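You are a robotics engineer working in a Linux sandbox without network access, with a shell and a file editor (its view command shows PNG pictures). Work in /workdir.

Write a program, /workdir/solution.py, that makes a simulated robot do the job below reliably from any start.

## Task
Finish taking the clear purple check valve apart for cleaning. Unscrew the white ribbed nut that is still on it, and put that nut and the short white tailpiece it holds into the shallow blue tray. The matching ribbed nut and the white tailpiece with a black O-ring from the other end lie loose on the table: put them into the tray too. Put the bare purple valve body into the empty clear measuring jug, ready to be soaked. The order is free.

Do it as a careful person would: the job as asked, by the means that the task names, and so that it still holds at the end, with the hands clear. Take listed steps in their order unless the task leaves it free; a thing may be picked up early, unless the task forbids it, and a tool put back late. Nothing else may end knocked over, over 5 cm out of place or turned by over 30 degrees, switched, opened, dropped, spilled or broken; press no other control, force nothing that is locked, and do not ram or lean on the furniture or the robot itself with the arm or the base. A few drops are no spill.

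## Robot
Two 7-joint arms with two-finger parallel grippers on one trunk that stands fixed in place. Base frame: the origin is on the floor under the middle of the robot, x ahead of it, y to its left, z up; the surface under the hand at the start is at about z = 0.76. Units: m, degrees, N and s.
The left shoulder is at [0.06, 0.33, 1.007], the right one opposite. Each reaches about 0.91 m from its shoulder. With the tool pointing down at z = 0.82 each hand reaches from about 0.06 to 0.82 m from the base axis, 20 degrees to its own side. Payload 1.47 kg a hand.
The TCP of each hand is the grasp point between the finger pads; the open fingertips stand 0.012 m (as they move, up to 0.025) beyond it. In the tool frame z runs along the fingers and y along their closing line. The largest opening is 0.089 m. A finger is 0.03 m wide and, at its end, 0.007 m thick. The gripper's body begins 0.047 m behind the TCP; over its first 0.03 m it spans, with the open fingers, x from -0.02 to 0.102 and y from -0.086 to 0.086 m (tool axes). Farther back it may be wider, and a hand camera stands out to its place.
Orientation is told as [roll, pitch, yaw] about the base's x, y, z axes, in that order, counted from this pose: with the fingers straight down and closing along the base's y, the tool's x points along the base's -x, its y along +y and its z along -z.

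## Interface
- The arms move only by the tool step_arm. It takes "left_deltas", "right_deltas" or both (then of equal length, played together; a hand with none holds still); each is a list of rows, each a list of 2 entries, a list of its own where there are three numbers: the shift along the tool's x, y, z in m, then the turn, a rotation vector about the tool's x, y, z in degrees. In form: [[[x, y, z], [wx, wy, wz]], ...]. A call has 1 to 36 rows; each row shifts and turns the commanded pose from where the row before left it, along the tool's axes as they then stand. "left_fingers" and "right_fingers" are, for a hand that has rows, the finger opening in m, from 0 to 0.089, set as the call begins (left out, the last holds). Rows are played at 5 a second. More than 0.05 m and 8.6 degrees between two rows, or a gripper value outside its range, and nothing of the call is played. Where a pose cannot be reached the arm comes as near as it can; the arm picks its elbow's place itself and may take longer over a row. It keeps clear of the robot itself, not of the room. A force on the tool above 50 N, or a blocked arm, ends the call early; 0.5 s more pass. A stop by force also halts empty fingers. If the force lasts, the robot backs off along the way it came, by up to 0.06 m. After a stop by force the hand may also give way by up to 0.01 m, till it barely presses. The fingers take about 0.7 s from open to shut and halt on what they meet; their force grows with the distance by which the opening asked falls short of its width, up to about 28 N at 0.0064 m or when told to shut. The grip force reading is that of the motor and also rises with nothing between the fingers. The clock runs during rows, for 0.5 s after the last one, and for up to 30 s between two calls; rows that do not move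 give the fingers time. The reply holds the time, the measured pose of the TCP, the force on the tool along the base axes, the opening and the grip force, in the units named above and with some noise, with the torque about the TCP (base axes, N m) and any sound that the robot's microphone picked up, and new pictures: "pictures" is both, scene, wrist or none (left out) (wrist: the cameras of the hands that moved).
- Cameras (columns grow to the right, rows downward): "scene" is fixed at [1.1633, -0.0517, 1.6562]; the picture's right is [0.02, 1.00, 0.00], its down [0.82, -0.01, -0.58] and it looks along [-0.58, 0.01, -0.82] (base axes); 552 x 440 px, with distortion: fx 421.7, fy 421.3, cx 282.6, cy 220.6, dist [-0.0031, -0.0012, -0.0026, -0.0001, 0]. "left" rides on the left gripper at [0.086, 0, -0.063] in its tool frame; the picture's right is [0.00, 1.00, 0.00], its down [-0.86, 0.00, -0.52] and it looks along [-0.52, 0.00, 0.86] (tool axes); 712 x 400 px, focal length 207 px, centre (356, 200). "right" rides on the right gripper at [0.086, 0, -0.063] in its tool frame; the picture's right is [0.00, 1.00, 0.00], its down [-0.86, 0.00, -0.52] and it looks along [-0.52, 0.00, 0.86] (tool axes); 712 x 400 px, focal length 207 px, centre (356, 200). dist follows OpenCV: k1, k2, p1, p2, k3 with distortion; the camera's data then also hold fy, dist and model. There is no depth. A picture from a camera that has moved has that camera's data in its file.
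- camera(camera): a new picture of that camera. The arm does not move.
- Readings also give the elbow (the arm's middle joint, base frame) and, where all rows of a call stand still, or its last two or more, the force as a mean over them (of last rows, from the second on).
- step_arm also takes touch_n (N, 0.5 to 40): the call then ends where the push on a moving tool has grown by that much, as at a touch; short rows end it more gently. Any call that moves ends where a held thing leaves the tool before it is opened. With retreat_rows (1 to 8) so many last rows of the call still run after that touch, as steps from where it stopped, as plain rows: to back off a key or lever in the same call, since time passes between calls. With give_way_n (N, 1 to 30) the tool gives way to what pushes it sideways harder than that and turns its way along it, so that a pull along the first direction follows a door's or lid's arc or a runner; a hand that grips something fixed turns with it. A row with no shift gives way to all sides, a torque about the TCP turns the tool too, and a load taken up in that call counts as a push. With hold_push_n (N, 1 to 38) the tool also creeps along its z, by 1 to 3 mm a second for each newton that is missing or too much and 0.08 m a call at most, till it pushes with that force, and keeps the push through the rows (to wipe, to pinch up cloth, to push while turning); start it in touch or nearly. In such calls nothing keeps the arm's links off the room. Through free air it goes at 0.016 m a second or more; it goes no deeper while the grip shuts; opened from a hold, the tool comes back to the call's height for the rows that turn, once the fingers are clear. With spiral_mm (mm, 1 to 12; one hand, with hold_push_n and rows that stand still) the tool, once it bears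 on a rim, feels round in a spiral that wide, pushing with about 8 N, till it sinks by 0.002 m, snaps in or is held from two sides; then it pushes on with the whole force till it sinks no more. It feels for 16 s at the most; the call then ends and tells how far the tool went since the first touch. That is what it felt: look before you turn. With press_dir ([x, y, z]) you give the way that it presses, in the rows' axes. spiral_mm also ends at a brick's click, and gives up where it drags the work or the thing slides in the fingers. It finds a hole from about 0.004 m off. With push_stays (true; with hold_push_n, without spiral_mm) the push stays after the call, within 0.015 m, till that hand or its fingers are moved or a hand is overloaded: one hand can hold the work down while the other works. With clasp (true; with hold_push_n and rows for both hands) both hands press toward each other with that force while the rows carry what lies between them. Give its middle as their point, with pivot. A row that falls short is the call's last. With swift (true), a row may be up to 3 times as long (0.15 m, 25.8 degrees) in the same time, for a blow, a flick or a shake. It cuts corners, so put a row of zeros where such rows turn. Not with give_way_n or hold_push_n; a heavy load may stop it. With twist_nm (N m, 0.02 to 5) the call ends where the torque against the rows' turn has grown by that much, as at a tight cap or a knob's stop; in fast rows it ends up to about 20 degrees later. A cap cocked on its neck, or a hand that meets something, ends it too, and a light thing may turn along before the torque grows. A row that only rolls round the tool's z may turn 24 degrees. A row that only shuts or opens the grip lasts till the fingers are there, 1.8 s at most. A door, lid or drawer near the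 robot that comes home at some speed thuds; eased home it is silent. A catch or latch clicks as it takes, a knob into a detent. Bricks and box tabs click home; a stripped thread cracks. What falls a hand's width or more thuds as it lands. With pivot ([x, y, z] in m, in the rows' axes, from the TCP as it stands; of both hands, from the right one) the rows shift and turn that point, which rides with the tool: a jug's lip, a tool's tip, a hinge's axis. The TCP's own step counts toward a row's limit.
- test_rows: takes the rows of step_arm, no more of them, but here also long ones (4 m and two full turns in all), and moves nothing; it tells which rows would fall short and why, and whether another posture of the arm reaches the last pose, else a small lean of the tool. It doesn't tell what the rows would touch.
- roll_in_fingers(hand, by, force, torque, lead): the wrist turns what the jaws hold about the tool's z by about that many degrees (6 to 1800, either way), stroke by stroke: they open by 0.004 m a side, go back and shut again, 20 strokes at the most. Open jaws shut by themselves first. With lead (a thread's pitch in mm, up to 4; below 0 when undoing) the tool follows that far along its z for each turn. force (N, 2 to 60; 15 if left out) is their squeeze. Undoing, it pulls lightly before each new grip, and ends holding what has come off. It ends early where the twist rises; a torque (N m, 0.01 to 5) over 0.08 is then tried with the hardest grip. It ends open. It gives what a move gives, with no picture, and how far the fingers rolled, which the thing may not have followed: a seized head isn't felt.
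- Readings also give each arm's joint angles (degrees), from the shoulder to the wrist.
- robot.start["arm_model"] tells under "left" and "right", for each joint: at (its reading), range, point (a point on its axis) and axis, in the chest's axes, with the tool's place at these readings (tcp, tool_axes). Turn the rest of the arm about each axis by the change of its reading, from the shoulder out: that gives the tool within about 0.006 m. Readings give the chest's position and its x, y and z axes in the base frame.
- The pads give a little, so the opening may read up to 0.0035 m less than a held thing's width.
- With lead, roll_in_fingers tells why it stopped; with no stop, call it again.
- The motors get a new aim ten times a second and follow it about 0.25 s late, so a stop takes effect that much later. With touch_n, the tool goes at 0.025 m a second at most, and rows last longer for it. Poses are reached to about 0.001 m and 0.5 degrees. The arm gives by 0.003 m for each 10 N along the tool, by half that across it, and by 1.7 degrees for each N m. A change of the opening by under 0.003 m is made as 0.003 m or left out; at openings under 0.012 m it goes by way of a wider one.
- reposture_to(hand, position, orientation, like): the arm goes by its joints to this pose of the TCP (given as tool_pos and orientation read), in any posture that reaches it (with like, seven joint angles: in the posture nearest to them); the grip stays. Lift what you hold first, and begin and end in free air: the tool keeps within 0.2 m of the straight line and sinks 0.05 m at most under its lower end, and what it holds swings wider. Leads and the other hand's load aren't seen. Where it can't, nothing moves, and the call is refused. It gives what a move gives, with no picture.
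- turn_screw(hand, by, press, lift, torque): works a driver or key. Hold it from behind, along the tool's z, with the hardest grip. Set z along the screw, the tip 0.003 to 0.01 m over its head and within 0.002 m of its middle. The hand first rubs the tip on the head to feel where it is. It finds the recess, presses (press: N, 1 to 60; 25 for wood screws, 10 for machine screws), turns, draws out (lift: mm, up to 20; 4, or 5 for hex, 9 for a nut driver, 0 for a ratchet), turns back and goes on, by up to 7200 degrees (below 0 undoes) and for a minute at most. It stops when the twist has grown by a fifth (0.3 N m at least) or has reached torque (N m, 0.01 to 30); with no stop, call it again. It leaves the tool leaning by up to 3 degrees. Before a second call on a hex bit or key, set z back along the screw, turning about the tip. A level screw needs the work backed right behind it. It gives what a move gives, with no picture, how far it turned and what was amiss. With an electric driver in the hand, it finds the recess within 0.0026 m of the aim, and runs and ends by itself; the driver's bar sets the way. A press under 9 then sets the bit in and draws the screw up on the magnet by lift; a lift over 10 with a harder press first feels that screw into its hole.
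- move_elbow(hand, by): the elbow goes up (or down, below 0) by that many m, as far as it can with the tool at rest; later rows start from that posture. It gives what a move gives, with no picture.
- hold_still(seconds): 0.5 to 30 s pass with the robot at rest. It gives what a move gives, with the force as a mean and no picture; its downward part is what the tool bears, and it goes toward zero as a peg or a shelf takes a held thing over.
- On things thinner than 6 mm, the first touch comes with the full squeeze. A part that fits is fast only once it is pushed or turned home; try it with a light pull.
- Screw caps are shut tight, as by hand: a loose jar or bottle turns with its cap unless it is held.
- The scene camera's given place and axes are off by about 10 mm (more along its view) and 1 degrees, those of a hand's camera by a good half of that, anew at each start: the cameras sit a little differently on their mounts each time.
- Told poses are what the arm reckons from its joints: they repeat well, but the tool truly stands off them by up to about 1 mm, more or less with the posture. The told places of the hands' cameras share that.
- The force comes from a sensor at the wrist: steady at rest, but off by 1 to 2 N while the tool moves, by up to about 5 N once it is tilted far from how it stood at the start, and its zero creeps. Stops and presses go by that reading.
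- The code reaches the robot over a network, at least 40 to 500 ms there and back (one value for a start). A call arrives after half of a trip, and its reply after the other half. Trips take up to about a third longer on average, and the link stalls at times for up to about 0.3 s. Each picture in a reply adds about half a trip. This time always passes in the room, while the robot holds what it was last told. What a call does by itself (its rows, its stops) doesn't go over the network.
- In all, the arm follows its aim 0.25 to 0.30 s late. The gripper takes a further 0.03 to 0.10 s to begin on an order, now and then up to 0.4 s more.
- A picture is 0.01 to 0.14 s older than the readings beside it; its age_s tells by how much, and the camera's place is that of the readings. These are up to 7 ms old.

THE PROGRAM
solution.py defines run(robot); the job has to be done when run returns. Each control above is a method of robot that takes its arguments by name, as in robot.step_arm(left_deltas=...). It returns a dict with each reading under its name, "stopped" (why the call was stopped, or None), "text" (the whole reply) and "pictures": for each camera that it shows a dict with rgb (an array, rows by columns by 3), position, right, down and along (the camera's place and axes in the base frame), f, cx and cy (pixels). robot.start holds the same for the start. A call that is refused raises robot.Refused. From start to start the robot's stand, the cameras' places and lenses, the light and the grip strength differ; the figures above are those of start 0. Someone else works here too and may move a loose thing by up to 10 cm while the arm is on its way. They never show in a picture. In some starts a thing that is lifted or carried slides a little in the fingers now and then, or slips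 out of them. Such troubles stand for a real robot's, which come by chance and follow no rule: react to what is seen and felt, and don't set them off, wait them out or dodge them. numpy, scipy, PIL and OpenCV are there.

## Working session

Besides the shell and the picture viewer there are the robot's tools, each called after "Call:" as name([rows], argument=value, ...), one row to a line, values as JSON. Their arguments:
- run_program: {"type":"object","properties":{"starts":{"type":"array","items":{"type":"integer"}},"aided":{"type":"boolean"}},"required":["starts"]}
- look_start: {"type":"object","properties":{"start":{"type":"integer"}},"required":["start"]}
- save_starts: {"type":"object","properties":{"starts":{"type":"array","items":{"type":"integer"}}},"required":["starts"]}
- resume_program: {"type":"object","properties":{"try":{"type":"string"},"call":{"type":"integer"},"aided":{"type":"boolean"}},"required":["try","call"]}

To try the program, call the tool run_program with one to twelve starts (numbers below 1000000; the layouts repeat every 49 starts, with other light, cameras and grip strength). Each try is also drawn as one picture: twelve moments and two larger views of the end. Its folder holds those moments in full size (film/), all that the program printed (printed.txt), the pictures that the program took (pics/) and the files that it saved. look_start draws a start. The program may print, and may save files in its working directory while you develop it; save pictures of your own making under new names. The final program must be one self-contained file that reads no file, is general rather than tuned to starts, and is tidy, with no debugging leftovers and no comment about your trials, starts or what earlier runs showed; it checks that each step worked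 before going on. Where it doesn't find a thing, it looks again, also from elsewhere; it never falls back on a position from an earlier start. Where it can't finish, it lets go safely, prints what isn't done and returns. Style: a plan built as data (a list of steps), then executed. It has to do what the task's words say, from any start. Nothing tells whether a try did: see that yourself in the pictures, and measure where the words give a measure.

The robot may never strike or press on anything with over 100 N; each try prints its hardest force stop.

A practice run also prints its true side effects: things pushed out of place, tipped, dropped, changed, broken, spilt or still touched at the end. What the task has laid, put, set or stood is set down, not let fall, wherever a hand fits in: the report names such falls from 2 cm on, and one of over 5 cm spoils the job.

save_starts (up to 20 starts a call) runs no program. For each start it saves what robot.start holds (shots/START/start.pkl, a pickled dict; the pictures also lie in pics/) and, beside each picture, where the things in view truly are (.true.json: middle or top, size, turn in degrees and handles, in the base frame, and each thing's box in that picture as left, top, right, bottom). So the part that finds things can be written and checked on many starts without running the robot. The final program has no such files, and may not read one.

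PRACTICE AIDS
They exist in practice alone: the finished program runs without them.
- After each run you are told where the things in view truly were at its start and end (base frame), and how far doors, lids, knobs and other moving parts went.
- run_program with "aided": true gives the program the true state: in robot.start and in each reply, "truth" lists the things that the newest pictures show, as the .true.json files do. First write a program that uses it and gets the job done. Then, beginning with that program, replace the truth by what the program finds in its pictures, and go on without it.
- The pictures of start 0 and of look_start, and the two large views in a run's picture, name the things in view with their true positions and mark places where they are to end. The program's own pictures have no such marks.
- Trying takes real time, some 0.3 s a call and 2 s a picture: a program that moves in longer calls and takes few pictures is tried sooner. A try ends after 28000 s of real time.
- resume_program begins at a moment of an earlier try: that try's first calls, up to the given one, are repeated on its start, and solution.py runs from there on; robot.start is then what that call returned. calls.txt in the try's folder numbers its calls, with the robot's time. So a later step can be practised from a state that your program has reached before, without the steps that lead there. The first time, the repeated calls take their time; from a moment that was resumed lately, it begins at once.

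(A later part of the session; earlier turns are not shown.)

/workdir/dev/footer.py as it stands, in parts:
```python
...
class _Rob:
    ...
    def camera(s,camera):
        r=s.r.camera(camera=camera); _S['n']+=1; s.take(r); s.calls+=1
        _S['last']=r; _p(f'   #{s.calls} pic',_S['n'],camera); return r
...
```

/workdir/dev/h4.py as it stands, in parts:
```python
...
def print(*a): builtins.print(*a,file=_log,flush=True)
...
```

Call:
run_program(starts=[15,16,17,18,19,20,21,22,23,24,25,26], aided=true)

```text
start 15: the program ran to its end; ended at 300 s after 156 calls; force stops 0; side effects: none; picture: runs/019_start15/film.png
truly, at the start (base frame, m): clear check valve middle [0.674, 0.05, 0.791], turned -24.0 degrees; outlet tailpiece middle [0.641, -0.023, 0.791], turned 156.0 degrees; blue parts tray middle [0.59, -0.15, 0.77], turned -90.0 degrees; inlet tailpiece middle [0.5, 0.05, 0.776], turned -90.0 degrees; parts tray top [0.59, -0.15, 0.764], turned -90.0 degrees; inlet union nut middle [0.47, -0.05, 0.774], turned -90.0 degrees; measuring jug middle [0.915, 0.0, 0.832], turned 0.0 degrees; inlet o-ring middle [0.5, 0.05, 0.791], turned -90.0 degrees
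truly, at the end (base frame, m): clear check valve middle [0.9, 0.001, 0.827], turned 41.0 degrees; outlet tailpiece middle [0.618, -0.097, 0.78], turned 97.0 degrees; blue parts tray middle [0.59, -0.15, 0.77], turned -90.0 degrees; inlet tailpiece middle [0.559, -0.207, 0.78], turned -92.0 degrees; parts tray top [0.59, -0.15, 0.764], turned -90.0 degrees; inlet union nut middle [0.615, -0.18, 0.778], turned -104.0 degrees; measuring jug middle [0.912, 0.004, 0.832], turned 0.0 degrees; inlet o-ring middle [0.559, -0.207, 0.795], turned -92.0 degrees
truly, parts that move: desk sign back leaf turns from -20 (shut) to 0 (open) degrees: 0 at the start, 0 to 0 on the way, 0 at the end; valve flap turns from 0 (shut) to 50 (open) degrees: -0 at the start, -0 to -0 on the way, -0 at the end
Done.

start 16: the program ran to its end; ended at 336 s after 157 calls; force stops 0; side effects: none; picture: runs/019_start16/film.png
truly, at the start (base frame, m): clear check valve middle [0.674, 0.1, 0.791], turned -24.0 degrees; outlet tailpiece middle [0.641, 0.027, 0.791], turned 156.0 degrees; blue parts tray middle [0.59, -0.1, 0.77], turned -90.0 degrees; inlet tailpiece middle [0.5, 0.1, 0.776], turned -90.0 degrees; parts tray top [0.59, -0.1, 0.764], turned -90.0 degrees; inlet union nut middle [0.47, 0.0, 0.774], turned -90.0 degrees; measuring jug middle [0.915, 0.05, 0.832], turned 0.0 degrees; inlet o-ring middle [0.5, 0.1, 0.791], turned -90.0 degrees
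truly, at the end (base frame, m): clear check valve middle [0.902, 0.048, 0.827], turned 39.0 degrees; outlet tailpiece middle [0.618, -0.047, 0.78], turned 97.0 degrees; blue parts tray middle [0.59, -0.1, 0.77], turned -90.0 degrees; inlet tailpiece middle [0.557, -0.157, 0.78], turned -89.0 degrees; parts tray top [0.59, -0.1, 0.764], turned -90.0 degrees; inlet union nut middle [0.612, -0.131, 0.778], turned -104.0 degrees; measuring jug middle [0.914, 0.052, 0.832], turned 0.0 degrees; grey tailpiece middle [0.61, -0.54, 0.82], turned 90.0 degrees
truly, parts that move: desk sign back leaf turns from -20 (shut) to 0 (open) degrees: 0 at the start, 0 to 0 on the way, 0 at the end; valve flap turns from 0 (shut) to 50 (open) degrees: -0 at the start, -0 to -0 on the way, -0 at the end
Done.

start 17: the program ran to its end; ended at 292 s after 156 calls; force stops 0; side effects: none; picture: runs/019_start17/film.png
truly, at the start (base frame, m): clear check valve middle [0.624, 0.05, 0.791], turned -24.0 degrees; outlet tailpiece middle [0.591, -0.023, 0.791], turned 156.0 degrees; blue parts tray middle [0.54, -0.15, 0.77], turned -90.0 degrees; inlet tailpiece middle [0.45, 0.05, 0.776], turned -90.0 degrees; parts tray top [0.54, -0.15, 0.764], turned -90.0 degrees; inlet union nut middle [0.42, -0.05, 0.774], turned -90.0 degrees; measuring jug middle [0.865, 0.0, 0.832], turned 0.0 degrees; inlet o-ring middle [0.45, 0.05, 0.791], turned -90.0 degrees
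truly, at the end (base frame, m): clear check valve middle [0.85, -0.006, 0.827], turned 46.0 degrees; outlet tailpiece middle [0.568, -0.096, 0.78], turned 110.0 degrees; blue parts tray middle [0.54, -0.15, 0.77], turned -90.0 degrees; inlet tailpiece middle [0.507, -0.207, 0.78], turned -90.0 degrees; parts tray top [0.54, -0.15, 0.764], turned -90.0 degrees; inlet union nut middle [0.562, -0.182, 0.778], turned -101.0 degrees; measuring jug middle [0.865, 0.0, 0.832], turned 0.0 degrees; inlet o-ring middle [0.507, -0.207, 0.795], turned -90.0 degrees; grey tailpiece middle [0.56, -0.59, 0.82], turned 90.0 degrees; grey union nut middle [0.56, -0.59, 0.801], turned -90.0 degrees; grey pipe union middle [0.56, -0.59, 0.782], turned -90.0 degrees
truly, parts that move: desk sign back leaf turns from -20 (shut) to 0 (open) degrees: 0 at the start, 0 to 0 on the way, 0 at the end; valve flap turns from 0 (shut) to 50 (open) degrees: -0 at the start, -0 to -0 on the way, -0 at the end
Done.

start 18: the program ran to its end; ended at 316 s after 158 calls; force stops 0; side effects: none; picture: runs/019_start18/film.png
truly, at the start (base frame, m): clear check valve middle [0.624, 0.15, 0.791], turned -24.0 degrees; outlet tailpiece middle [0.591, 0.077, 0.791], turned 156.0 degrees; blue parts tray middle [0.54, -0.05, 0.77], turned -90.0 degrees; inlet tailpiece middle [0.45, 0.15, 0.776], turned -90.0 degrees; parts tray top [0.54, -0.05, 0.764], turned -90.0 degrees; inlet union nut middle [0.42, 0.05, 0.774], turned -90.0 degrees; measuring jug middle [0.865, 0.1, 0.832], turned 0.0 degrees; inlet o-ring middle [0.45, 0.15, 0.791], turned -90.0 degrees; outlet union nut middle [0.599, 0.094, 0.791], turned -24.0 degrees
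truly, at the end (base frame, m): clear check valve middle [0.853, 0.092, 0.827], turned 51.0 degrees; outlet tailpiece middle [0.568, 0.003, 0.78], turned 118.0 degrees; blue parts tray middle [0.54, -0.05, 0.77], turned -90.0 degrees; inlet tailpiece middle [0.505, -0.108, 0.78], turned -89.0 degrees; parts tray top [0.54, -0.05, 0.764], turned -90.0 degrees; inlet union nut middle [0.564, -0.084, 0.778], turned -115.0 degrees; measuring jug middle [0.865, 0.1, 0.832], turned 0.0 degrees; grey tailpiece middle [0.56, -0.49, 0.82], turned 90.0 degrees; grey union nut middle [0.56, -0.49, 0.801], turned -90.0 degrees; grey pipe union middle [0.56, -0.49, 0.782], turned -90.0 degrees
truly, parts that move: desk sign back leaf turns from -20 (shut) to 0 (open) degrees: 0 at the start, 0 to 0 on the way, 0 at the end; valve flap turns from 0 (shut) to 50 (open) degrees: -0 at the start, -0 to -0 on the way, -0 at the end
Done.

start 19: the program ran to its end; ended at 296 s after 155 calls; force stops 0; side effects: none; picture: runs/019_start19/film.png
truly, at the start (base frame, m): clear check valve middle [0.624, 0.1, 0.791], turned -24.0 degrees; outlet tailpiece middle [0.591, 0.027, 0.791], turned 156.0 degrees; blue parts tray middle [0.54, -0.1, 0.77], turned -90.0 degrees; inlet tailpiece middle [0.45, 0.1, 0.776], turned -90.0 degrees; parts tray top [0.54, -0.1, 0.764], turned -90.0 degrees; inlet union nut middle [0.42, 0.0, 0.774], turned -90.0 degrees; measuring jug middle [0.865, 0.05, 0.832], turned 0.0 degrees; inlet o-ring middle [0.45, 0.1, 0.791], turned -90.0 degrees
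truly, at the end (base frame, m): clear check valve middle [0.852, 0.048, 0.827], turned 49.0 degrees; outlet tailpiece middle [0.571, -0.051, 0.78], turned 114.0 degrees; blue parts tray middle [0.54, -0.102, 0.77], turned -90.0 degrees; inlet tailpiece middle [0.507, -0.158, 0.78], turned -92.0 degrees; parts tray top [0.54, -0.102, 0.764], turned -90.0 degrees; inlet union nut middle [0.564, -0.135, 0.778], turned -117.0 degrees; measuring jug middle [0.865, 0.05, 0.832], turned 0.0 degrees; grey tailpiece middle [0.56, -0.54, 0.82], turned 90.0 degrees; grey union nut middle [0.56, -0.54, 0.801], turned -90.0 degrees; grey pipe union middle [0.56, -0.54, 0.782], turned -90.0 degrees; inlet o-ring middle [0.507, -0.158, 0.795], turned -92.0 degrees
truly, parts that move: desk sign back leaf turns from -20 (shut) to 0 (open) degrees: 0 at the start, 0 to 0 on the way, 0 at the end; valve flap turns from 0 (shut) to 50 (open) degrees: -0 at the start, -0 to -0 on the way, -0 at the end
Done.

start 20: the program ran to its end; ended at 324 s after 159 calls; force stops 0; side effects: none; picture: runs/019_start20/film.png
truly, at the start (base frame, m): clear check valve middle [0.674, 0.05, 0.791], turned -24.0 degrees; outlet tailpiece middle [0.641, -0.023, 0.791], turned 156.0 degrees; blue parts tray middle [0.59, -0.15, 0.77], turned -90.0 degrees; inlet tailpiece middle [0.5, 0.05, 0.776], turned -90.0 degrees; parts tray top [0.59, -0.15, 0.764], turned -90.0 degrees; inlet union nut middle [0.47, -0.05, 0.774], turned -90.0 degrees; measuring jug middle [0.915, 0.0, 0.832], turned 0.0 degrees; inlet o-ring middle [0.5, 0.05, 0.791], turned -90.0 degrees
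truly, at the end (base frame, m): clear check valve middle [0.896, 0.003, 0.827], turned 48.0 degrees; outlet tailpiece middle [0.617, -0.095, 0.78], turned 63.0 degrees; blue parts tray middle [0.59, -0.15, 0.77], turned -90.0 degrees; inlet tailpiece middle [0.557, -0.208, 0.78], turned -92.0 degrees; parts tray top [0.59, -0.15, 0.764], turned -90.0 degrees; inlet union nut middle [0.612, -0.179, 0.778], turned -98.0 degrees; measuring jug middle [0.914, 0.001, 0.832], turned 0.0 degrees; inlet o-ring middle [0.557, -0.208, 0.795], turned -92.0 degrees
truly, parts that move: desk sign back leaf turns from -20 (shut) to 0 (open) degrees: 0 at the start, 0 to 0 on the way, 0 at the end; valve flap turns from 0 (shut) to 50 (open) degrees: -0 at the start, -0 to -0 on the way, -0 at the end
Done.

start 21: the program ran to its end; ended at 368 s after 169 calls; force stops 0; side effects: none; picture: runs/019_start21/film.png
truly, at the start (base frame, m): clear check valve middle [0.674, 0.1, 0.791], turned -24.0 degrees; outlet tailpiece middle [0.641, 0.027, 0.791], turned 156.0 degrees; blue parts tray middle [0.59, -0.1, 0.77], turned -90.0 degrees; inlet tailpiece middle [0.5, 0.1, 0.776], turned -90.0 degrees; parts tray top [0.59, -0.1, 0.764], turned -90.0 degrees; inlet union nut middle [0.47, 0.0, 0.774], turned -90.0 degrees; measuring jug middle [0.915, 0.05, 0.832], turned 0.0 degrees; inlet o-ring middle [0.5, 0.1, 0.791], turned -90.0 degrees
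truly, at the end (base frame, m): clear check valve middle [0.898, 0.049, 0.827], turned 50.0 degrees; outlet tailpiece middle [0.635, -0.122, 0.78], turned 49.0 degrees; blue parts tray middle [0.605, -0.175, 0.77], turned -90.0 degrees; inlet tailpiece middle [0.574, -0.233, 0.78], turned -94.0 degrees; parts tray top [0.605, -0.175, 0.764], turned -90.0 degrees; inlet union nut middle [0.629, -0.207, 0.778], turned -117.0 degrees; measuring jug middle [0.913, 0.05, 0.832], turned 0.0 degrees; inlet o-ring middle [0.574, -0.233, 0.795], turned -94.0 degrees; grey tailpiece middle [0.61, -0.54, 0.82], turned 90.0 degrees
truly, parts that move: desk sign back leaf turns from -20 (shut) to 0 (open) degrees: 0 at the start, 0 to 0 on the way, 0 at the end; tester bleed button slides from 0 (shut) to 4 (open) mm: -0 at the start, -0 to -0 on the way, -0 at the end; white ball valve handle turns from 90 (shut) to 0 (open) degrees: 0 at the start, 0 to 0 on the way, 0 at the end; valve flap turns from 0 (shut) to 50 (open) degrees: -0 at the start, -0 to -0 on the way, -0 at the end
Trouble on the way to "the left camera is calibrated": the views of the tray do not agree
Done.

start 22: the program ran to its end; ended at 322 s after 157 calls; force stops 0; side effects: none; picture: runs/019_start22/film.png
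truly, at the start (base frame, m): clear check valve middle [0.624, 0.05, 0.791], turned -24.0 degrees; outlet tailpiece middle [0.591, -0.023, 0.791], turned 156.0 degrees; blue parts tray middle [0.54, -0.15, 0.77], turned -90.0 degrees; inlet tailpiece middle [0.45, 0.05, 0.776], turned -90.0 degrees; parts tray top [0.54, -0.15, 0.764], turned -90.0 degrees; inlet union nut middle [0.42, -0.05, 0.774], turned -90.0 degrees; measuring jug middle [0.865, 0.0, 0.832], turned 0.0 degrees; inlet o-ring middle [0.45, 0.05, 0.791], turned -90.0 degrees
truly, at the end (base frame, m): clear check valve middle [0.852, -0.006, 0.827], turned 45.0 degrees; outlet tailpiece middle [0.573, -0.095, 0.78], turned 101.0 degrees; blue parts tray middle [0.545, -0.149, 0.77], turned -89.0 degrees; inlet tailpiece middle [0.522, -0.21, 0.78], turned -95.0 degrees; parts tray top [0.545, -0.149, 0.764], turned -89.0 degrees; inlet union nut middle [0.571, -0.18, 0.778], turned -116.0 degrees; measuring jug middle [0.865, 0.0, 0.832], turned 0.0 degrees; inlet o-ring middle [0.522, -0.21, 0.795], turned -95.0 degrees; grey tailpiece middle [0.56, -0.59, 0.82], turned 90.0 degrees; grey union nut middle [0.56, -0.59, 0.801], turned -90.0 degrees; grey pipe union middle [0.56, -0.59, 0.782], turned -90.0 degrees
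truly, parts that move: desk sign back leaf turns from -20 (shut) to 0 (open) degrees: 0 at the start, 0 to 0 on the way, 0 at the end; valve flap turns from 0 (shut) to 50 (open) degrees: -0 at the start, -0 to -0 on the way, -0 at the end
Done.

start 23: the program ran to its end; ended at 284 s after 156 calls; force stops 0; side effects: none; picture: runs/019_start23/film.png
truly, at the start (base frame, m): clear check valve middle [0.624, 0.15, 0.791], turned -24.0 degrees; outlet tailpiece middle [0.591, 0.077, 0.791], turned 156.0 degrees; blue parts tray middle [0.54, -0.05, 0.77], turned -90.0 degrees; inlet tailpiece middle [0.45, 0.15, 0.776], turned -90.0 degrees; parts tray top [0.54, -0.05, 0.764], turned -90.0 degrees; inlet union nut middle [0.42, 0.05, 0.774], turned -90.0 degrees; measuring jug middle [0.865, 0.1, 0.832], turned 0.0 degrees; inlet o-ring middle [0.45, 0.15, 0.791], turned -90.0 degrees; outlet union nut middle [0.599, 0.094, 0.791], turned -24.0 degrees
truly, at the end (base frame, m): clear check valve middle [0.854, 0.098, 0.827], turned 42.0 degrees; outlet tailpiece middle [0.569, 0.004, 0.78], turned 102.0 degrees; blue parts tray middle [0.541, -0.05, 0.77], turned -90.0 degrees; inlet tailpiece middle [0.506, -0.107, 0.78], turned -90.0 degrees; parts tray top [0.541, -0.05, 0.764], turned -90.0 degrees; inlet union nut middle [0.562, -0.083, 0.778], turned -114.0 degrees; measuring jug middle [0.865, 0.1, 0.832], turned 0.0 degrees; grey tailpiece middle [0.56, -0.49, 0.82], turned 90.0 degrees; grey union nut middle [0.56, -0.49, 0.801], turned -90.0 degrees; grey pipe union middle [0.56, -0.49, 0.782], turned -90.0 degrees
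truly, parts that move: desk sign back leaf turns from -20 (shut) to 0 (open) degrees: 0 at the start, 0 to 0 on the way, 0 at the end; valve flap turns from 0 (shut) to 50 (open) degrees: -0 at the start, -0 to -0 on the way, -0 at the end
Done.

start 24: the program ran to its end; ended at 288 s after 155 calls; force stops 0; side effects: none; picture: runs/019_start24/film.png
truly, at the start (base frame, m): clear check valve middle [0.624, 0.1, 0.791], turned -24.0 degrees; outlet tailpiece middle [0.591, 0.027, 0.791], turned 156.0 degrees; blue parts tray middle [0.54, -0.1, 0.77], turned -90.0 degrees; inlet tailpiece middle [0.45, 0.1, 0.776], turned -90.0 degrees; parts tray top [0.54, -0.1, 0.764], turned -90.0 degrees; inlet union nut middle [0.42, 0.0, 0.774], turned -90.0 degrees; measuring jug middle [0.865, 0.05, 0.832], turned 0.0 degrees; inlet o-ring middle [0.45, 0.1, 0.791], turned -90.0 degrees
truly, at the end (base frame, m): clear check valve middle [0.853, 0.046, 0.827], turned 45.0 degrees; outlet tailpiece middle [0.569, -0.048, 0.78], turned 107.0 degrees; blue parts tray middle [0.54, -0.1, 0.77], turned -90.0 degrees; inlet tailpiece middle [0.508, -0.157, 0.78], turned -92.0 degrees; parts tray top [0.54, -0.1, 0.764], turned -90.0 degrees; inlet union nut middle [0.562, -0.132, 0.778], turned -116.0 degrees; measuring jug middle [0.865, 0.05, 0.832], turned 0.0 degrees; grey tailpiece middle [0.56, -0.54, 0.82], turned 90.0 degrees; grey union nut middle [0.56, -0.54, 0.801], turned -90.0 degrees; grey pipe union middle [0.56, -0.54, 0.782], turned -90.0 degrees; inlet o-ring middle [0.508, -0.157, 0.795], turned -92.0 degrees
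truly, parts that move: desk sign back leaf turns from -20 (shut) to 0 (open) degrees: 0 at the start, 0 to 0 on the way, 0 at the end; valve flap turns from 0 (shut) to 50 (open) degrees: -0 at the start, -0 to -0 on the way, -0 at the end
Done.

start 25: the program ran to its end; ended at 298 s after 155 calls; force stops 0; side effects: none; picture: runs/019_start25/film.png
truly, at the start (base frame, m): clear check valve middle [0.624, 0.05, 0.791], turned -24.0 degrees; outlet tailpiece middle [0.591, -0.023, 0.791], turned 156.0 degrees; blue parts tray middle [0.54, -0.15, 0.77], turned -90.0 degrees; inlet tailpiece middle [0.45, 0.05, 0.776], turned -90.0 degrees; parts tray top [0.54, -0.15, 0.764], turned -90.0 degrees; inlet union nut middle [0.42, -0.05, 0.774], turned -90.0 degrees; measuring jug middle [0.865, 0.0, 0.832], turned 0.0 degrees; inlet o-ring middle [0.45, 0.05, 0.791], turned -90.0 degrees; outlet union nut middle [0.599, -0.006, 0.791], turned -24.0 degrees
truly, at the end (base frame, m): clear check valve middle [0.853, 0.0, 0.827], turned 47.0 degrees; outlet tailpiece middle [0.568, -0.096, 0.78], turned 104.0 degrees; blue parts tray middle [0.54, -0.15, 0.77], turned -90.0 degrees; inlet tailpiece middle [0.508, -0.207, 0.78], turned -94.0 degrees; parts tray top [0.54, -0.15, 0.764], turned -90.0 degrees; inlet union nut middle [0.563, -0.182, 0.778], turned -116.0 degrees; measuring jug middle [0.865, 0.0, 0.832], turned 0.0 degrees; inlet o-ring middle [0.508, -0.207, 0.795], turned -94.0 degrees; grey tailpiece middle [0.56, -0.59, 0.82], turned 90.0 degrees; grey union nut middle [0.56, -0.59, 0.801], turned -90.0 degrees; grey pipe union middle [0.56, -0.59, 0.782], turned -90.0 degrees
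truly, parts that move: desk sign back leaf turns from -20 (shut) to 0 (open) degrees: 0 at the start, 0 to 0 on the way, 0 at the end; valve flap turns from 0 (shut) to 50 (open) degrees: -0 at the start, -0 to -0 on the way, -0 at the end
Done.

start 26: the program ran to its end; ended at 282 s after 156 calls; force stops 0; side effects: none; picture: runs/019_start26/film.png
truly, at the start (base frame, m): clear check valve middle [0.624, 0.15, 0.791], turned -24.0 degrees; outlet tailpiece middle [0.591, 0.077, 0.791], turned 156.0 degrees; blue parts tray middle [0.54, -0.05, 0.77], turned -90.0 degrees; inlet tailpiece middle [0.45, 0.15, 0.776], turned -90.0 degrees; parts tray top [0.54, -0.05, 0.764], turned -90.0 degrees; inlet union nut middle [0.42, 0.05, 0.774], turned -90.0 degrees; measuring jug middle [0.865, 0.1, 0.832], turned 0.0 degrees; inlet o-ring middle [0.45, 0.15, 0.791], turned -90.0 degrees
truly, at the end (base frame, m): clear check valve middle [0.852, 0.1, 0.827], turned 49.0 degrees; outlet tailpiece middle [0.57, 0.003, 0.78], turned 115.0 degrees; blue parts tray middle [0.54, -0.05, 0.77], turned -90.0 degrees; inlet tailpiece middle [0.508, -0.109, 0.78], turned -90.0 degrees; parts tray top [0.54, -0.05, 0.764], turned -90.0 degrees; inlet union nut middle [0.561, -0.083, 0.778], turned -116.0 degrees; measuring jug middle [0.865, 0.1, 0.832], turned 0.0 degrees; grey tailpiece middle [0.56, -0.49, 0.82], turned 90.0 degrees; grey union nut middle [0.56, -0.49, 0.801], turned -90.0 degrees; grey pipe union middle [0.56, -0.49, 0.782], turned -90.0 degrees
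truly, parts that move: desk sign back leaf turns from -20 (shut) to 0 (open) degrees: 0 at the start, 0 to 0 on the way, 0 at the end; valve flap turns from 0 (shut) to 50 (open) degrees: -0 at the start, -0 to -0 on the way, -0 at the end
Done.
```

```bash
cd /workdir; sed -n '/STEP every tailpiece/,/STEP the valve stands/p' runs/019_start22/log.txt | cut -c1-190
```

```text
STEP every tailpiece that is off the valve lies in the tray t=41.0 cpu=2
   #20 t43.6 r n6 [0.4471 0.0062 0.8767] h78 t31 F [1.1 -0.3 -0.1] T [0.04 0.15 0.10] w 0.0888 [43 5 -5 134 52 26 -86]  
   take a viewpoint cost 0.00 room 78.9
   #21 pic 10 right
   look_for_ring tailpiece [0.450 0.050 0.776] tilt 0 s=1.00 ERR [0.2 0.5 0.0] (0)
   #22 t46.4 r n6 [0.4504 0.0508 0.8613] h44 t0 F [0.4 -0.8 -0.5] T [0.11 0.08 0.00] w 0.0748 [58 22 -15 108 6 52 -4]  
   take the tailpiece cost 0.00 room 24.3
   #23 pic 11 right
      refit tailpiece [0.451 0.050 0.776] tilt 0 s=0.85 ERR [0.5 0.1 0.0] (0) by [0.3 -0.4 0.0]
   #24 t50.3 r n13 [0.4502 0.0509 0.8014] h44 t0 F [0.5 -0.9 -0.2] T [0.13 0.07 0.00] w 0.0748 [58 28 -15 110 10 44 -7]  
   #25 t52.3 r n1 [0.4501 0.0509 0.8016] h44 t0 F [0.5 -0.7 -0.3] T [0.11 0.06 0.00] w 0.0491 [58 28 -15 110 10 44 -7]  
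   #26 t54.2 r n5 [0.4499 0.0501 0.8524] h44 t0 F [0.3 -0.6 -0.4] T [0.09 0.05 0.01] w 0.0491 [58 22 -15 108 8 50 -6]  
   #27 t56.5 r n7 [0.5062 -0.2061 0.8524] h45 t0 F [0.3 0.2 -0.1] T [-0.03 0.07 0.01] w 0.0491 [39 9 -24 128 5 45 -34]  
   take a place in the tray cost -1.50 room 3.3
      moved inlet tailpiece [0.45, 0.05, 0.776] -> [0.505, -0.207, 0.827] 0
   #28 pic 12 right
   see_load tailpiece [0.507 -0.207 0.827] tilt 0 s=0.85 ERR [1.7 0.0 -0.2] (0) sup 0.70
      refit tray [0.541 -0.150 0.760] tilt 0 s=1.00 ERR [0.5 0.0 0.0] (0) by [0.4 -0.2 0.0]
   #29 t58.2 r n1 [0.5077 -0.2078 0.8521] h46 t1 F [0.3 -0.5 -0.3] T [0.07 0.04 0.01] w 0.0491 [39 9 -24 128 6 44 -35]  
   take a place in the tray cost -1.50 room 3.3
   #30 t60.2 r n6 [0.5071 -0.2071 0.8262] h45 t1 F [-0.1 -0.6 -0.2] T [0.09 -0.01 0.01] w 0.0491 [42 13 -27 128 9 41 -36]  
   #31 t63.2 r n12 [0.5071 -0.2066 0.8053] h45 t0 F [0.5 -0.4 0.3] T [0.05 0.05 0.00] w 0.0491 [41 15 -26 129 11 38 -38] STOP 
   #32 t64.5 r n1 [0.5070 -0.2066 0.8053] h45 t0 F [0.3 -0.6 0.4] T [0.07 0.04 0.00] w 0.0552 [41 15 -26 129 11 38 -38]  
   #33 t66.0 r n3 [0.5062 -0.2068 0.8607] h45 t0 F [0.7 -0.1 0.1] T [0.01 0.11 0.02] w 0.0552 [42 8 -27 127 5 46 -34]  
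   #34 t67.9 r n5 [0.5181 -0.1837 0.8810] h56 t31 F [0.7 -0.3 -0.5] T [0.07 0.06 0.06] w 0.0888 [38 -0 -24 140 52 26 -86]  
   take a viewpoint cost 0.00 room 72.4
      moved inlet tailpiece [0.505, -0.207, 0.827] -> [0.506, -0.207, 0.78] 0
   #35 pic 13 right
      refit tray [0.540 -0.150 0.760] tilt 0 s=0.83 ERR [0.0 0.1 0.0] (0) by [-0.5 0.1 0.0]
      refit tailpiece [0.506 -0.207 0.780] tilt 0 s=0.96 ERR [0.3 -0.3 0.0] (0) by [-0.8 0.2 0.0]
   see_tray 
        tray [0.540 -0.150 0.760] tilt 0 s=0.83 ERR [0.0 0.1 0.0] (0)
        nut [0.420 -0.050 0.774] tilt 0 s=0.87 ERR [0.4 0.4 0.5] (0)
        tailpiece [0.506 -0.207 0.780] tilt 0 s=0.96 ERR [0.3 -0.3 0.0] (0)
STEP every nut that is off the valve lies in the tray t=67.9 cpu=3
   #36 t70.3 r n4 [0.4087 -0.0883 0.8772] h73 t31 F [0.9 -0.3 -0.7] T [0.09 0.10 0.07] w 0.0888 [46 -10 -15 151 52 23 -88]  
   take a viewpoint cost 0.00 room 78.9
   #37 pic 14 right
   look_for_ring nut [0.420 -0.050 0.774] tilt 0 s=1.00 ERR [0.4 0.4 0.5] (0)
   #38 t73.4 r n6 [0.4202 -0.0499 0.8456] h38 t0 F [0.0 -0.9 0.2] T [0.14 0.00 0.01] w 0.0888 [42 8 -4 129 0 43 0]  
   take the nut cost 0.00 room 14.0
   #39 pic 15 right
      refit nut [0.420 -0.050 0.774] tilt 0 s=0.79 ERR [0.3 0.3 0.5] (0) by [-0.1 -0.1 0.0]
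   #40 t77.1 r n12 [0.4196 -0.0500 0.7859] h38 t0 F [-0.2 -0.5 -0.2] T [0.06 -0.03 0.01] w 0.0888 [41 15 -3 132 1 33 -1]  
   #41 t79.1 r n1 [0.4201 -0.0502 0.7861] h38 t0 F [0.3 -0.3 -0.2] T [0.07 0.04 0.00] w 0.0628 [40 15 -3 132 2 33 -2]  
   #42 t81.0 r n5 [0.4195 -0.0499 0.8355] h38 t0 F [0.0 -0.7 -0.8] T [0.10 0.01 0.00] w 0.0628 [40 9 -3 130 1 41 -1]  
   #43 t83.0 r n5 [0.5613 -0.1835 0.8378] h11 t0 F [0.4 -0.7 -0.8] T [0.11 0.04 0.00] w 0.0628 [30 20 -15 115 7 46 0]  
   take a place in the tray cost -1.31 room 5.0
      moved inlet union nut [0.42, -0.05, 0.774] -> [0.562, -0.184, 0.826] 0
   #44 pic 16 right
   see_load nut [0.562 -0.183 0.826] tilt 0 s=0.79 ERR [-0.2 0.8 0.2] (0) sup 0.68
      refit tray [0.540 -0.150 0.760] tilt 0 s=0.86 ERR [-0.2 -0.3 0.0] (0) by [-0.2 -0.4 0.0]
   #45 t84.6 r n1 [0.5613 -0.1838 0.8375] h11 t1 F [0.6 -0.4 -0.4] T [0.06 0.08 0.00] w 0.0628 [30 20 -15 115 8 46 -1]  
   take a place in the tray cost -1.40 room 5.0
   #46 t86.6 r n6 [0.5617 -0.1833 0.8092] h11 t0 F [0.3 -0.4 -0.2] T [0.06 0.04 0.00] w 0.0628 [30 23 -14 116 8 42 -0]  
   #47 t89.4 r n11 [0.5620 -0.1831 0.7902] h11 t0 F [0.6 -0.9 0.1] T [0.16 0.07 0.00] w 0.0628 [29 25 -14 116 9 40 -1] STOP 
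   #48 t90.6 r n1 [0.5619 -0.1831 0.7902] h11 t0 F [0.5 -1.0 -0.1] T [0.14 0.08 0.00] w 0.0685 [29 25 -14 116 9 40 -1]  
   #49 t92.1 r n3 [0.5615 -0.1833 0.8454] h11 t0 F [0.6 -0.4 -0.4] T [0.05 0.07 0.00] w 0.0685 [30 19 -14 114 6 47 0]  
   #50 t94.4 r n7 [0.5173 -0.1845 0.8820] h55 t31 F [0.7 -0.4 -0.1] T [0.06 0.10 0.06] w 0.0884 [19 -1 -4 140 52 25 -86]  
   take a viewpoint cost 0.00 room 72.1
      moved inlet union nut [0.562, -0.184, 0.826] -> [0.562, -0.183, 0.778] 0
   #51 pic 17 right
      refit tray [0.540 -0.150 0.760] tilt 0 s=0.81 ERR [0.3 0.2 0.0] (0) by [0.5 0.5 0.0]
      refit tailpiece [0.507 -0.207 0.780] tilt 0 s=0.97 ERR [0.7 -0.2 0.0] (0) by [0.0 -0.1 0.0]
      refit nut [0.563 -0.183 0.778] tilt 0 s=1.00 ERR [0.8 0.1 0.5] (0) by [-0.1 -0.6 0.0]
   see_tray 
        tray [0.540 -0.150 0.760] tilt 0 s=0.81 ERR [0.3 0.2 0.0] (0)
        tailpiece [0.507 -0.207 0.780] tilt 0 s=0.97 ERR [0.7 -0.2 0.0] (0)
        nut [0.563 -0.183 0.778] tilt 0 s=1.00 ERR [0.8 0.1 0.5] (0)
STEP the valve stands on its bare end t=94.4 cpu=4
```

```bash
cd /workdir; for r in runs/018_* runs/019_*; do echo "== $r"; grep "see_load" $r/log.txt | awk '{for(i=1;i<=NF;i++) if($i=="ERR") printf "%s %s %s %s %s | ", $2,$(i+1),$(i+2),$(i+3),$(i+4); } END {print ""}'; done; grep -h "calibrate \[" runs/019_*/log.txt | cut -c1-170
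```

```text
== runs/018_start0
tailpiece [-0.7 -1.1 0.0] (0) | nut [-0.9 1.7 5.4] (0) | valve [-1.2 -1.4 -0.9] (0) | nut [1.5 0.2 0.1] (0) | tailpiece [0.1 0.3 0.3] (179) | 
== runs/018_start1
tailpiece [0.1 -0.9 0.2] (0) | nut [-0.5 -1.2 -0.7] (1) | valve [0.6 0.7 2.0] (0) | nut [-0.5 0.3 0.2] (0) | tailpiece [-0.1 -0.1 1.1] (179) | 
== runs/018_start2
tailpiece [-1.2 -1.2 -0.5] (0) | nut [0.6 -0.5 0.2] (0) | valve [-1.2 -2.1 -0.5] (1) | nut [1.2 -0.3 -0.1] (0) | tailpiece [1.0 -0.5 2.0] (179) | 
== runs/018_start3
tailpiece [-0.1 -0.0 -0.0] (0) | nut [-0.7 0.1 -0.4] (0) | valve [-0.6 0.5 -1.2] (1) | nut [0.8 -0.5 -0.7] (1) | tailpiece [0.7 0.9 1.0] (176) | 
== runs/018_start4
tailpiece [-2.3 -1.0 0.0] (0) | nut [-0.2 -1.1 -0.4] (0) | valve [1.2 1.0 1.1] (1) | nut [0.4 -0.5 0.5] (0) | tailpiece [0.0 -0.1 1.5] (179) | 
== runs/019_start15
tailpiece [-1.6 -0.0 -0.0] (0) | nut [-2.4 -1.3 -0.5] (0) | valve [0.6 2.1 -0.0] (0) | nut [2.1 -0.4 0.9] (1) | tailpiece [1.2 -0.0 3.3] (179) | 
== runs/019_start16
tailpiece [-1.2 0.1 -0.3] (2) | nut [0.3 -1.7 -0.4] (0) | valve [-0.0 1.5 1.8] (0) | nut [1.6 -0.2 -0.3] (1) | tailpiece [0.8 0.5 2.1] (179) | 
== runs/019_start17
tailpiece [0.7 0.1 0.7] (0) | nut [0.1 0.6 0.8] (0) | valve [-2.0 -0.5 -1.9] (1) | nut [-0.2 1.6 1.5] (0) | tailpiece [0.7 0.9 0.6] (179) | 
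== runs/019_start18
tailpiece [0.3 0.4 0.1] (1) | nut [-1.6 1.7 -0.9] (0) | valve [-1.4 -1.7 -0.2] (1) | nut [2.0 0.3 -1.0] (0) | tailpiece [1.3 0.6 0.7] (176) | 
== runs/019_start19
tailpiece [-0.1 -1.4 -0.4] (0) | nut [-1.5 0.5 -0.7] (0) | valve [-1.9 0.5 2.3] (0) | nut [-0.2 -0.3 -0.4] (0) | tailpiece [-1.3 0.8 0.6] (179) | 
== runs/019_start20
tailpiece [-0.5 -0.5 -0.4] (0) | nut [0.7 -2.3 0.4] (0) | valve [0.4 0.4 -0.5] (0) | nut [1.4 1.3 -0.9] (0) | tailpiece [-0.2 0.5 1.2] (180) | 
== runs/019_start21
tailpiece [-1.0 -0.3 0.2] (0) | nut [-1.3 0.2 -0.0] (0) | valve [-1.1 0.3 -0.3] (0) | nut [1.1 -1.7 -0.3] (0) | tailpiece [-0.2 0.2 1.4] (180) | 
== runs/019_start22
tailpiece [1.7 0.0 -0.2] (0) | nut [-0.2 0.8 0.2] (0) | valve [-0.3 -0.2 -0.1] (1) | nut [-0.4 0.5 0.2] (1) | tailpiece [1.1 0.6 0.2] (179) | 
== runs/019_start23
tailpiece [0.2 -0.2 0.6] (1) | nut [1.1 1.1 0.7] (0) | valve [0.3 -0.7 -0.8] (3) | nut [1.6 0.3 -0.1] (1) | tailpiece [1.1 0.9 1.3] (179) | 
== runs/019_start24
tailpiece [0.2 -0.9 -0.1] (0) | nut [-0.2 -0.3 0.4] (0) | valve [-1.1 0.1 -0.6] (0) | nut [2.1 -0.3 -1.1] (0) | tailpiece [-1.0 1.9 0.1] (179) | 
== runs/019_start25
tailpiece [-0.5 0.9 -0.0] (1) | nut [-0.5 0.5 1.1] (0) | valve [1.1 0.7 -1.1] (1) | nut [1.2 0.6 0.2] (0) | tailpiece [1.3 1.3 0.4] (180) | 
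== runs/019_start26
tailpiece [-1.0 2.8 0.2] (0) | nut [1.5 0.4 0.1] (0) | valve [0.2 -0.2 -0.8] (1) | nut [-0.6 0.3 0.2] (1) | tailpiece [-0.2 2.1 0.3] (180) | 
      calibrate [3.6 -3.7 -3.4 1.8 -13.2 8.4] tray [0.590 -0.150 0.760] tilt 0 s=0.94 ERR [0.2 0.4 0.0] (0)
      calibrate [1.5 4.9 -10.4 5.8 -7.9 1.5] tray [0.590 -0.150 0.760] tilt 0 s=0.96 ERR [-0.1 -0.2 0.0] (0)
      calibrate [-4.6 -1.1 9.9 9.9 0.8 1.3] tray [0.590 -0.099 0.760] tilt 0 s=0.92 ERR [0.3 1.0 0.0] (0)
      calibrate [-1.4 3.0 -2.9 -10.3 3.5 -1.1] tray [0.590 -0.101 0.760] tilt 0 s=0.93 ERR [-0.1 -0.9 0.0] (0)
      calibrate [-4.2 1.0 -0.4 0.8 -1.0 2.7] tray [0.541 -0.150 0.760] tilt 0 s=0.97 ERR [0.5 0.0 0.0] (0)
      calibrate [-2.4 -0.8 8.5 -11.1 -4.5 -4.4] tray [0.540 -0.150 0.760] tilt 0 s=0.97 ERR [-0.2 0.4 0.0] (0)
      calibrate [-0.9 -0.8 -3.7 -11.8 4.2 3.8] tray [0.540 -0.050 0.760] tilt 0 s=0.93 ERR [0.2 0.5 0.0] (0)
      calibrate [-6.1 5.5 4.9 -8.2 5.1 -4.7] tray [0.540 -0.050 0.760] tilt 0 s=0.94 ERR [0.4 0.1 0.0] (0)
      calibrate [3.3 -4.2 17.5 -14.0 -1.6 5.7] tray [0.539 -0.101 0.760] tilt 0 s=0.93 ERR [-1.4 -1.4 0.0] (0)
      calibrate [-4.8 -0.7 9.1 -8.5 2.2 -2.2] tray [0.539 -0.101 0.760] tilt 0 s=0.93 ERR [-1.1 -1.3 0.0] (0)
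      calibrate [12.0 -3.4 18.5 0.2 -7.3 2.9] tray [0.589 -0.150 0.760] tilt 0 s=0.95 ERR [-0.6 0.0 0.0] (0)
      calibrate [-0.2 -0.9 8.1 0.0 6.4 -2.6] tray [0.590 -0.149 0.760] tilt 0 s=0.94 ERR [-0.4 0.6 0.0] (0)
      calibrate [3.2 -10.7 -4.5 -0.8 -9.9 -2.1] tray [0.596 -0.104 0.760] tilt 0 s=0.00 ERR [-8.7 71.0 0.0] (0)
      calibrate [0.7 -4.2 -4.8 -4.8 -12.1 0.7] tray [0.604 -0.175 0.760] tilt 0 s=0.98 ERR [-0.6 -0.4 0.0] (0)
      calibrate [-3.0 -3.7 -1.5 5.5 5.3 -2.2] tray [0.605 -0.177 0.760] tilt 0 s=0.97 ERR [0.2 -1.6 0.0] (0)
      calibrate [3.8 1.6 -3.3 4.0 -5.6 2.4] tray [0.539 -0.150 0.760] tilt 0 s=0.93 ERR [-0.7 -0.1 0.0] (0)
      calibrate [-3.3 -3.5 5.2 1.3 2.5 -0.2] tray [0.540 -0.150 0.760] tilt 0 s=0.93 ERR [0.1 0.2 0.0] (0)
      calibrate [-0.3 -0.0 -1.2 -9.0 -2.4 5.0] tray [0.540 -0.049 0.760] tilt 0 s=0.92 ERR [0.4 1.3 0.0] (0)
      calibrate [-0.8 1.3 9.8 -12.8 10.6 -2.2] tray [0.541 -0.050 0.760] tilt 0 s=0.92 ERR [0.5 -0.2 0.0] (0)
      calibrate [3.3 -4.5 -8.2 3.0 -8.4 0.2] tray [0.540 -0.100 0.760] tilt 0 s=0.97 ERR [0.3 0.1 0.0] (0)
      calibrate [0.0 0.1 6.3 -3.4 3.6 -2.2] tray [0.540 -0.101 0.760] tilt 0 s=0.95 ERR [0.0 -0.8 0.0] (0)
      calibrate [-0.7 -3.2 0.7 -6.7 -7.1 2.5] tray [0.540 -0.149 0.760] tilt 0 s=0.92 ERR [-0.2 0.7 0.0] (0)
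      calibrate [6.5 0.9 6.1 4.1 2.1 -2.2] tray [0.540 -0.149 0.760] tilt 0 s=0.93 ERR [0.2 1.0 0.0] (0)
      calibrate [0.3 -3.9 8.8 -4.9 -4.8 2.9] tray [0.541 -0.050 0.760] tilt 0 s=0.93 ERR [0.7 0.1 0.0] (0)
      calibrate [6.1 -5.6 1.4 -11.0 -0.3 -4.3] tray [0.540 -0.049 0.760] tilt 0 s=0.95 ERR [0.5 0.9 0.0] (0)
```

```bash
cd /workdir; sed -n '/STEP the nut is unscrewed/,/STEP the bare/p' runs/019_start22/log.txt | tail -n +34 | cut -c1-190
```

```text
   #101 t208.4 r n11 [0.5013 0.0623 0.9147] h-168 t0 F [0.3 -0.7 -0.2] T [0.10 0.03 -0.01] w 0.0611 [3 36 51 90 -30 69 -133]  
   #102 t209.5 r n1 [0.5013 0.0625 0.9152] h-168 t0 F [0.3 -0.9 0.2] T [0.12 0.02 -0.01] w 0.0611 [3 36 51 90 -30 69 -133]  
   #103 t211.3 r n5 [0.5008 0.0625 0.9614] h-168 t0 F [0.5 -0.7 0.0] T [0.09 0.07 -0.01] w 0.0611 [3 34 52 85 -27 75 -134]  
   #104 t212.9 r n3 [0.5087 -0.0242 0.9612] h-168 t0 F [-0.3 -0.9 -0.4] T [0.13 -0.04 0.00] w 0.0611 [-14 24 58 99 -22 69 -143]  
   #105 t215.7 r n5 [0.5194 -0.1318 0.8341] h168 t0 F [0.5 -0.9 -0.6] T [0.13 0.06 -0.01] w 0.0611 [-22 23 48 119 -24 48 -128]  
   take a place in the tray cost 0.63 room 4.9
      moved outlet union nut [0.5, 0.061, 0.885] -> [0.518, -0.132, 0.824] 1
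   #106 pic 24 right
   see_load nut [0.518 -0.131 0.824] tilt 1 s=0.87 ERR [-0.4 0.5 0.2] (1) sup 0.87
      refit tray [0.541 -0.150 0.760] tilt 0 s=0.66 ERR [1.2 0.3 0.0] (0) by [0.9 0.0 0.0]
   #107 t217.5 r n1 [0.5199 -0.1324 0.8349] h168 t1 F [0.0 -1.1 -0.7] T [0.16 -0.01 -0.01] w 0.0611 [-22 23 48 120 -24 47 -128]  
   take a place in the tray cost 0.55 room 4.9
   #108 t219.5 r n6 [0.5213 -0.1326 0.8081] h168 t1 F [0.2 -0.8 -0.2] T [0.09 0.04 0.00] w 0.0611 [-19 26 45 120 -28 44 -125]  
   #109 t222.6 r n12 [0.5212 -0.1323 0.7881] h168 t1 F [0.0 -0.8 -0.7] T [0.11 0.01 0.00] w 0.0611 [-18 28 43 121 -31 41 -124] STOP 
   #110 t224.0 r n1 [0.5212 -0.1322 0.7881] h168 t1 F [0.0 -1.0 0.3] T [0.14 -0.01 0.00] w 0.0672 [-18 28 43 121 -31 41 -124]  
   #111 t225.6 r n3 [0.5211 -0.1326 0.8432] h168 t1 F [0.3 -1.1 -0.3] T [0.16 0.04 -0.01] w 0.0672 [-22 22 48 120 -23 47 -129]  
   #112 t229.7 r n15 [0.5182 -0.1828 0.8818] h56 t31 F [0.1 -0.7 -0.1] T [0.08 -0.01 0.02] w 0.0888 [-35 -1 50 140 52 26 -86]  
   take a viewpoint cost 0.00 room 72.1
      moved blue parts tray [0.54, -0.15, 0.77] -> [0.545, -0.149, 0.77] 0
      moved inlet tailpiece [0.506, -0.207, 0.78] -> [0.522, -0.21, 0.78] 0
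      moved inlet union nut [0.562, -0.183, 0.778] -> [0.571, -0.18, 0.778] 0
      moved outlet union nut [0.518, -0.132, 0.824] -> [0.52, -0.132, 0.778] 0
   #113 pic 25 right
      refit tray [0.545 -0.149 0.760] tilt 0 s=0.77 ERR [0.4 0.0 0.0] (0) by [4.1 0.7 0.0]
      refit tailpiece [0.513 -0.210 0.780] tilt 0 s=0.41 ERR [-8.7 0.4 0.0] (0) by [0.9 -2.8 0.0]
      refit nut [0.571 -0.180 0.778] tilt 0 s=0.97 ERR [0.5 0.2 0.5] (0) by [3.3 2.1 0.0]
      refit nut [0.520 -0.132 0.778] tilt 0 s=0.98 ERR [-0.2 0.3 0.5] (0) by [-3.8 -0.4 0.0]
   see_tray 
        tray [0.545 -0.149 0.760] tilt 0 s=0.77 ERR [0.4 0.0 0.0] (0)
        nut [0.571 -0.180 0.778] tilt 0 s=0.97 ERR [0.5 0.2 0.5] (0)
        nut [0.520 -0.132 0.778] tilt 0 s=0.98 ERR [-0.2 0.3 0.5] (0)
        tailpiece [0.522 -0.211 0.780] tilt 0 s=0.98 ERR [0.1 -0.6 0.0] (0)
STEP the tailpiece is lifted off and laid in the tray t=229.7 cpu=6
   #114 t233.4 r n7 [0.4999 0.0594 0.9906] h42 t1 F [0.2 -0.5 0.0] T [0.06 0.02 -0.01] w 0.0748 [4 29 50 84 -23 75 14]  
   take the valve body with its tailpiece cost 0.00 room 14.0
   #115 pic 26 right
      refit valve body with its tailpiece [0.501 0.064 0.824] tilt 1 s=0.60 ERR [1.2 4.9 0.2] (1) by [-0.5 1.8 0.0]
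   #116 t237.3 r n13 [0.4990 0.0625 0.9288] h42 t1 F [-0.3 -0.9 0.0] T [0.12 -0.04 0.00] w 0.0748 [5 32 47 91 -25 67 16]  
   #117 t239.3 r n1 [0.4993 0.0632 0.9293] h42 t1 F [-0.1 -1.3 0.2] T [0.19 -0.02 -0.01] w 0.0424 [5 32 47 91 -25 67 16]  
   #118 t240.6 r n2 [0.4988 0.0636 0.9477] h42 t1 F [-0.5 -1.1 -0.2] T [0.15 -0.07 -0.01] w 0.0424 [5 31 48 89 -24 70 15]  
   #119 t242.2 r n2 [0.5327 -0.0088 0.9476] h42 t1 F [0.2 -1.0 0.2] T [0.14 0.01 -0.01] w 0.0424 [-6 28 50 94 -22 68 7]  
   #120 t243.8 r n4 [0.5713 -0.0938 0.8523] h40 t0 F [-0.5 -0.7 -0.6] T [0.12 -0.06 0.00] w 0.0424 [-12 32 43 103 -26 55 2]  
   take a place in the tray cost 0.51 room 4.8
      moved outlet tailpiece [0.499, 0.062, 0.904] -> [0.571, -0.095, 0.827] 179
   #121 pic 27 right
   see_load tailpiece [0.572 -0.094 0.827] tilt 0 s=0.00 ERR [1.1 0.6 0.2] (179) sup 0.79
      refit tray [0.546 -0.148 0.760] tilt 0 s=0.76 ERR [1.0 0.7 0.0] (0) by [0.6 0.7 0.0]
   #122 t246.2 r n1 [0.5725 -0.0951 0.8513] h40 t1 F [-0.3 -0.7 0.0] T [0.10 -0.05 -0.01] w 0.0424 [-12 33 43 102 -26 56 2]  
   take a place in the tray cost 0.50 room 4.8
   #123 t248.3 r n6 [0.5734 -0.0943 0.8247] h40 t0 F [-0.3 -1.5 -0.1] T [0.22 -0.04 -0.01] w 0.0424 [-11 35 41 103 -28 52 3]  
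   #124 t251.2 r n12 [0.5737 -0.0935 0.8065] h40 t0 F [0.7 -1.2 0.4] T [0.16 0.04 -0.01] w 0.0424 [-11 37 41 104 -31 51 5] STOP 
   #125 t252.4 r n1 [0.5737 -0.0941 0.8063] h39 t0 F [0.2 -0.8 0.1] T [0.12 0.03 -0.01] w 0.0483 [-11 38 41 103 -30 52 5]  
   #126 t253.8 r n3 [0.5742 -0.0945 0.8613] h39 t0 F [-0.1 -0.4 0.1] T [0.04 -0.02 0.00] w 0.0483 [-12 32 44 101 -26 58 2]  
   #127 t255.8 r n5 [0.5214 -0.1814 0.8813] h56 t31 F [0.5 -0.9 0.6] T [0.07 0.08 0.06] w 0.0884 [-78 23 90 143 -0 15 -48]  
   take a viewpoint cost 0.00 room 70.1
      moved outlet tailpiece [0.571, -0.095, 0.827] -> [0.573, -0.095, 0.78] 180
   #128 pic 28 right
      refit tray [0.545 -0.149 0.760] tilt 0 s=0.76 ERR [0.3 0.2 0.0] (0) by [-0.7 -0.5 0.0]
      refit nut [0.571 -0.180 0.778] tilt 0 s=0.97 ERR [0.3 0.4 0.5] (0) by [-0.1 -0.0 0.0]
      refit nut [0.520 -0.131 0.778] tilt 0 s=0.98 ERR [-0.2 0.6 0.5] (0) by [0.1 0.1 0.0]
      refit tailpiece [0.522 -0.210 0.780] tilt 0 s=0.98 ERR [-0.0 -0.4 0.0] (0) by [-0.1 -0.0 0.0]
      refit tailpiece [0.573 -0.094 0.780] tilt 0 s=1.00 ERR [-0.2 0.9 0.0] (180) by [-0.8 0.4 0.0]
   see_tray 
        tray [0.545 -0.149 0.760] tilt 0 s=0.76 ERR [0.3 0.2 0.0] (0)
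        nut [0.571 -0.180 0.778] tilt 0 s=0.97 ERR [0.3 0.4 0.5] (0)
        nut [0.520 -0.131 0.778] tilt 0 s=0.98 ERR [-0.2 0.6 0.5] (0)
        tailpiece [0.522 -0.210 0.780] tilt 0 s=0.98 ERR [-0.0 -0.4 0.0] (0)
        tailpiece [0.573 -0.094 0.780] tilt 0 s=1.00 ERR [-0.2 0.9 0.0] (180)
STEP the bare body is in the jug t=255.8 cpu=7
```

```bash
cd /workdir; sed -n 105,114p runs/019_start22/calls.txt | cut -c1-200; cp solution.py /tmp/keep.py; cat > solution.py <<'P'
def run(robot):
    r=robot.camera(camera='scene')
    print(r['t'], r['right_tool_pos'])
    for t in r['truth']:
        if 'centre' in t and any(k in t['name'] for k in ('inlet','outlet','blue')): print(t['name'],t['centre'])
    r=robot.camera(camera='right')
    for t in r['truth']:
        if 'centre' in t and any(k in t['name'] for k in ('inlet','outlet','blue')): print(t['name'],t['centre'])
P
```

```text
105 215.7 s step_arm
106 215.9 s camera
107 217.5 s step_arm
108 219.5 s step_arm
109 222.6 s step_arm
110 224.0 s step_arm
111 225.6 s step_arm
112 229.7 s step_arm
113 230.0 s camera
114 233.4 s step_arm
```

Call:
resume_program(try="runs/019_start22", call=111, aided=true)

```text
start 22: the program crashed; ended at 226 s after 1 calls; force stops 0; side effects: valve is still touched; picture: runs/020_start22/film.png
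truly, at the start (base frame, m): clear check valve middle [0.624, 0.05, 0.791], turned -24.0 degrees; outlet tailpiece middle [0.591, -0.023, 0.791], turned 156.0 degrees; blue parts tray middle [0.54, -0.15, 0.77], turned -90.0 degrees; inlet tailpiece middle [0.45, 0.05, 0.776], turned -90.0 degrees; parts tray top [0.54, -0.15, 0.764], turned -90.0 degrees; inlet union nut middle [0.42, -0.05, 0.774], turned -90.0 degrees; measuring jug middle [0.865, 0.0, 0.832], turned 0.0 degrees; inlet o-ring middle [0.45, 0.05, 0.791], turned -90.0 degrees
truly, at the end (base frame, m): clear check valve middle [0.5, 0.059, 0.824], turned 6.0 degrees; outlet tailpiece middle [0.499, 0.062, 0.904], turned 103.0 degrees; blue parts tray middle [0.545, -0.149, 0.77], turned -89.0 degrees; inlet tailpiece middle [0.522, -0.21, 0.78], turned -95.0 degrees; parts tray top [0.545, -0.149, 0.764], turned -89.0 degrees; inlet union nut middle [0.571, -0.18, 0.778], turned -116.0 degrees; measuring jug middle [0.865, 0.0, 0.832], turned 0.0 degrees; outlet union nut middle [0.52, -0.132, 0.778], turned 18.0 degrees; inlet o-ring middle [0.522, -0.21, 0.795], turned -95.0 degrees; red desk sign middle [0.746, -0.179, 0.807], turned -106.0 degrees; desk sign back leaf middle [0.765, -0.185, 0.807], turned to 0.0 degrees (shut -20.0, open 0.0); long pipe stub middle [0.8, -0.411, 0.777], turned 91.0 degrees
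truly, parts that move: desk sign back leaf turns from -20 (shut) to 0 (open) degrees: 0 at the start, 0 to 0 on the way, 0 at the end
Traceback (most recent call last):
  File "solution.py", line 3, in run
    print(r['t'], r['right_tool_pos'])
          ~^^^^^
KeyError: 't'
```

```bash
cd /workdir; cat > solution.py <<'P'
def run(robot):
    robot.camera(camera='right')
P
```

```text
(no output)
```

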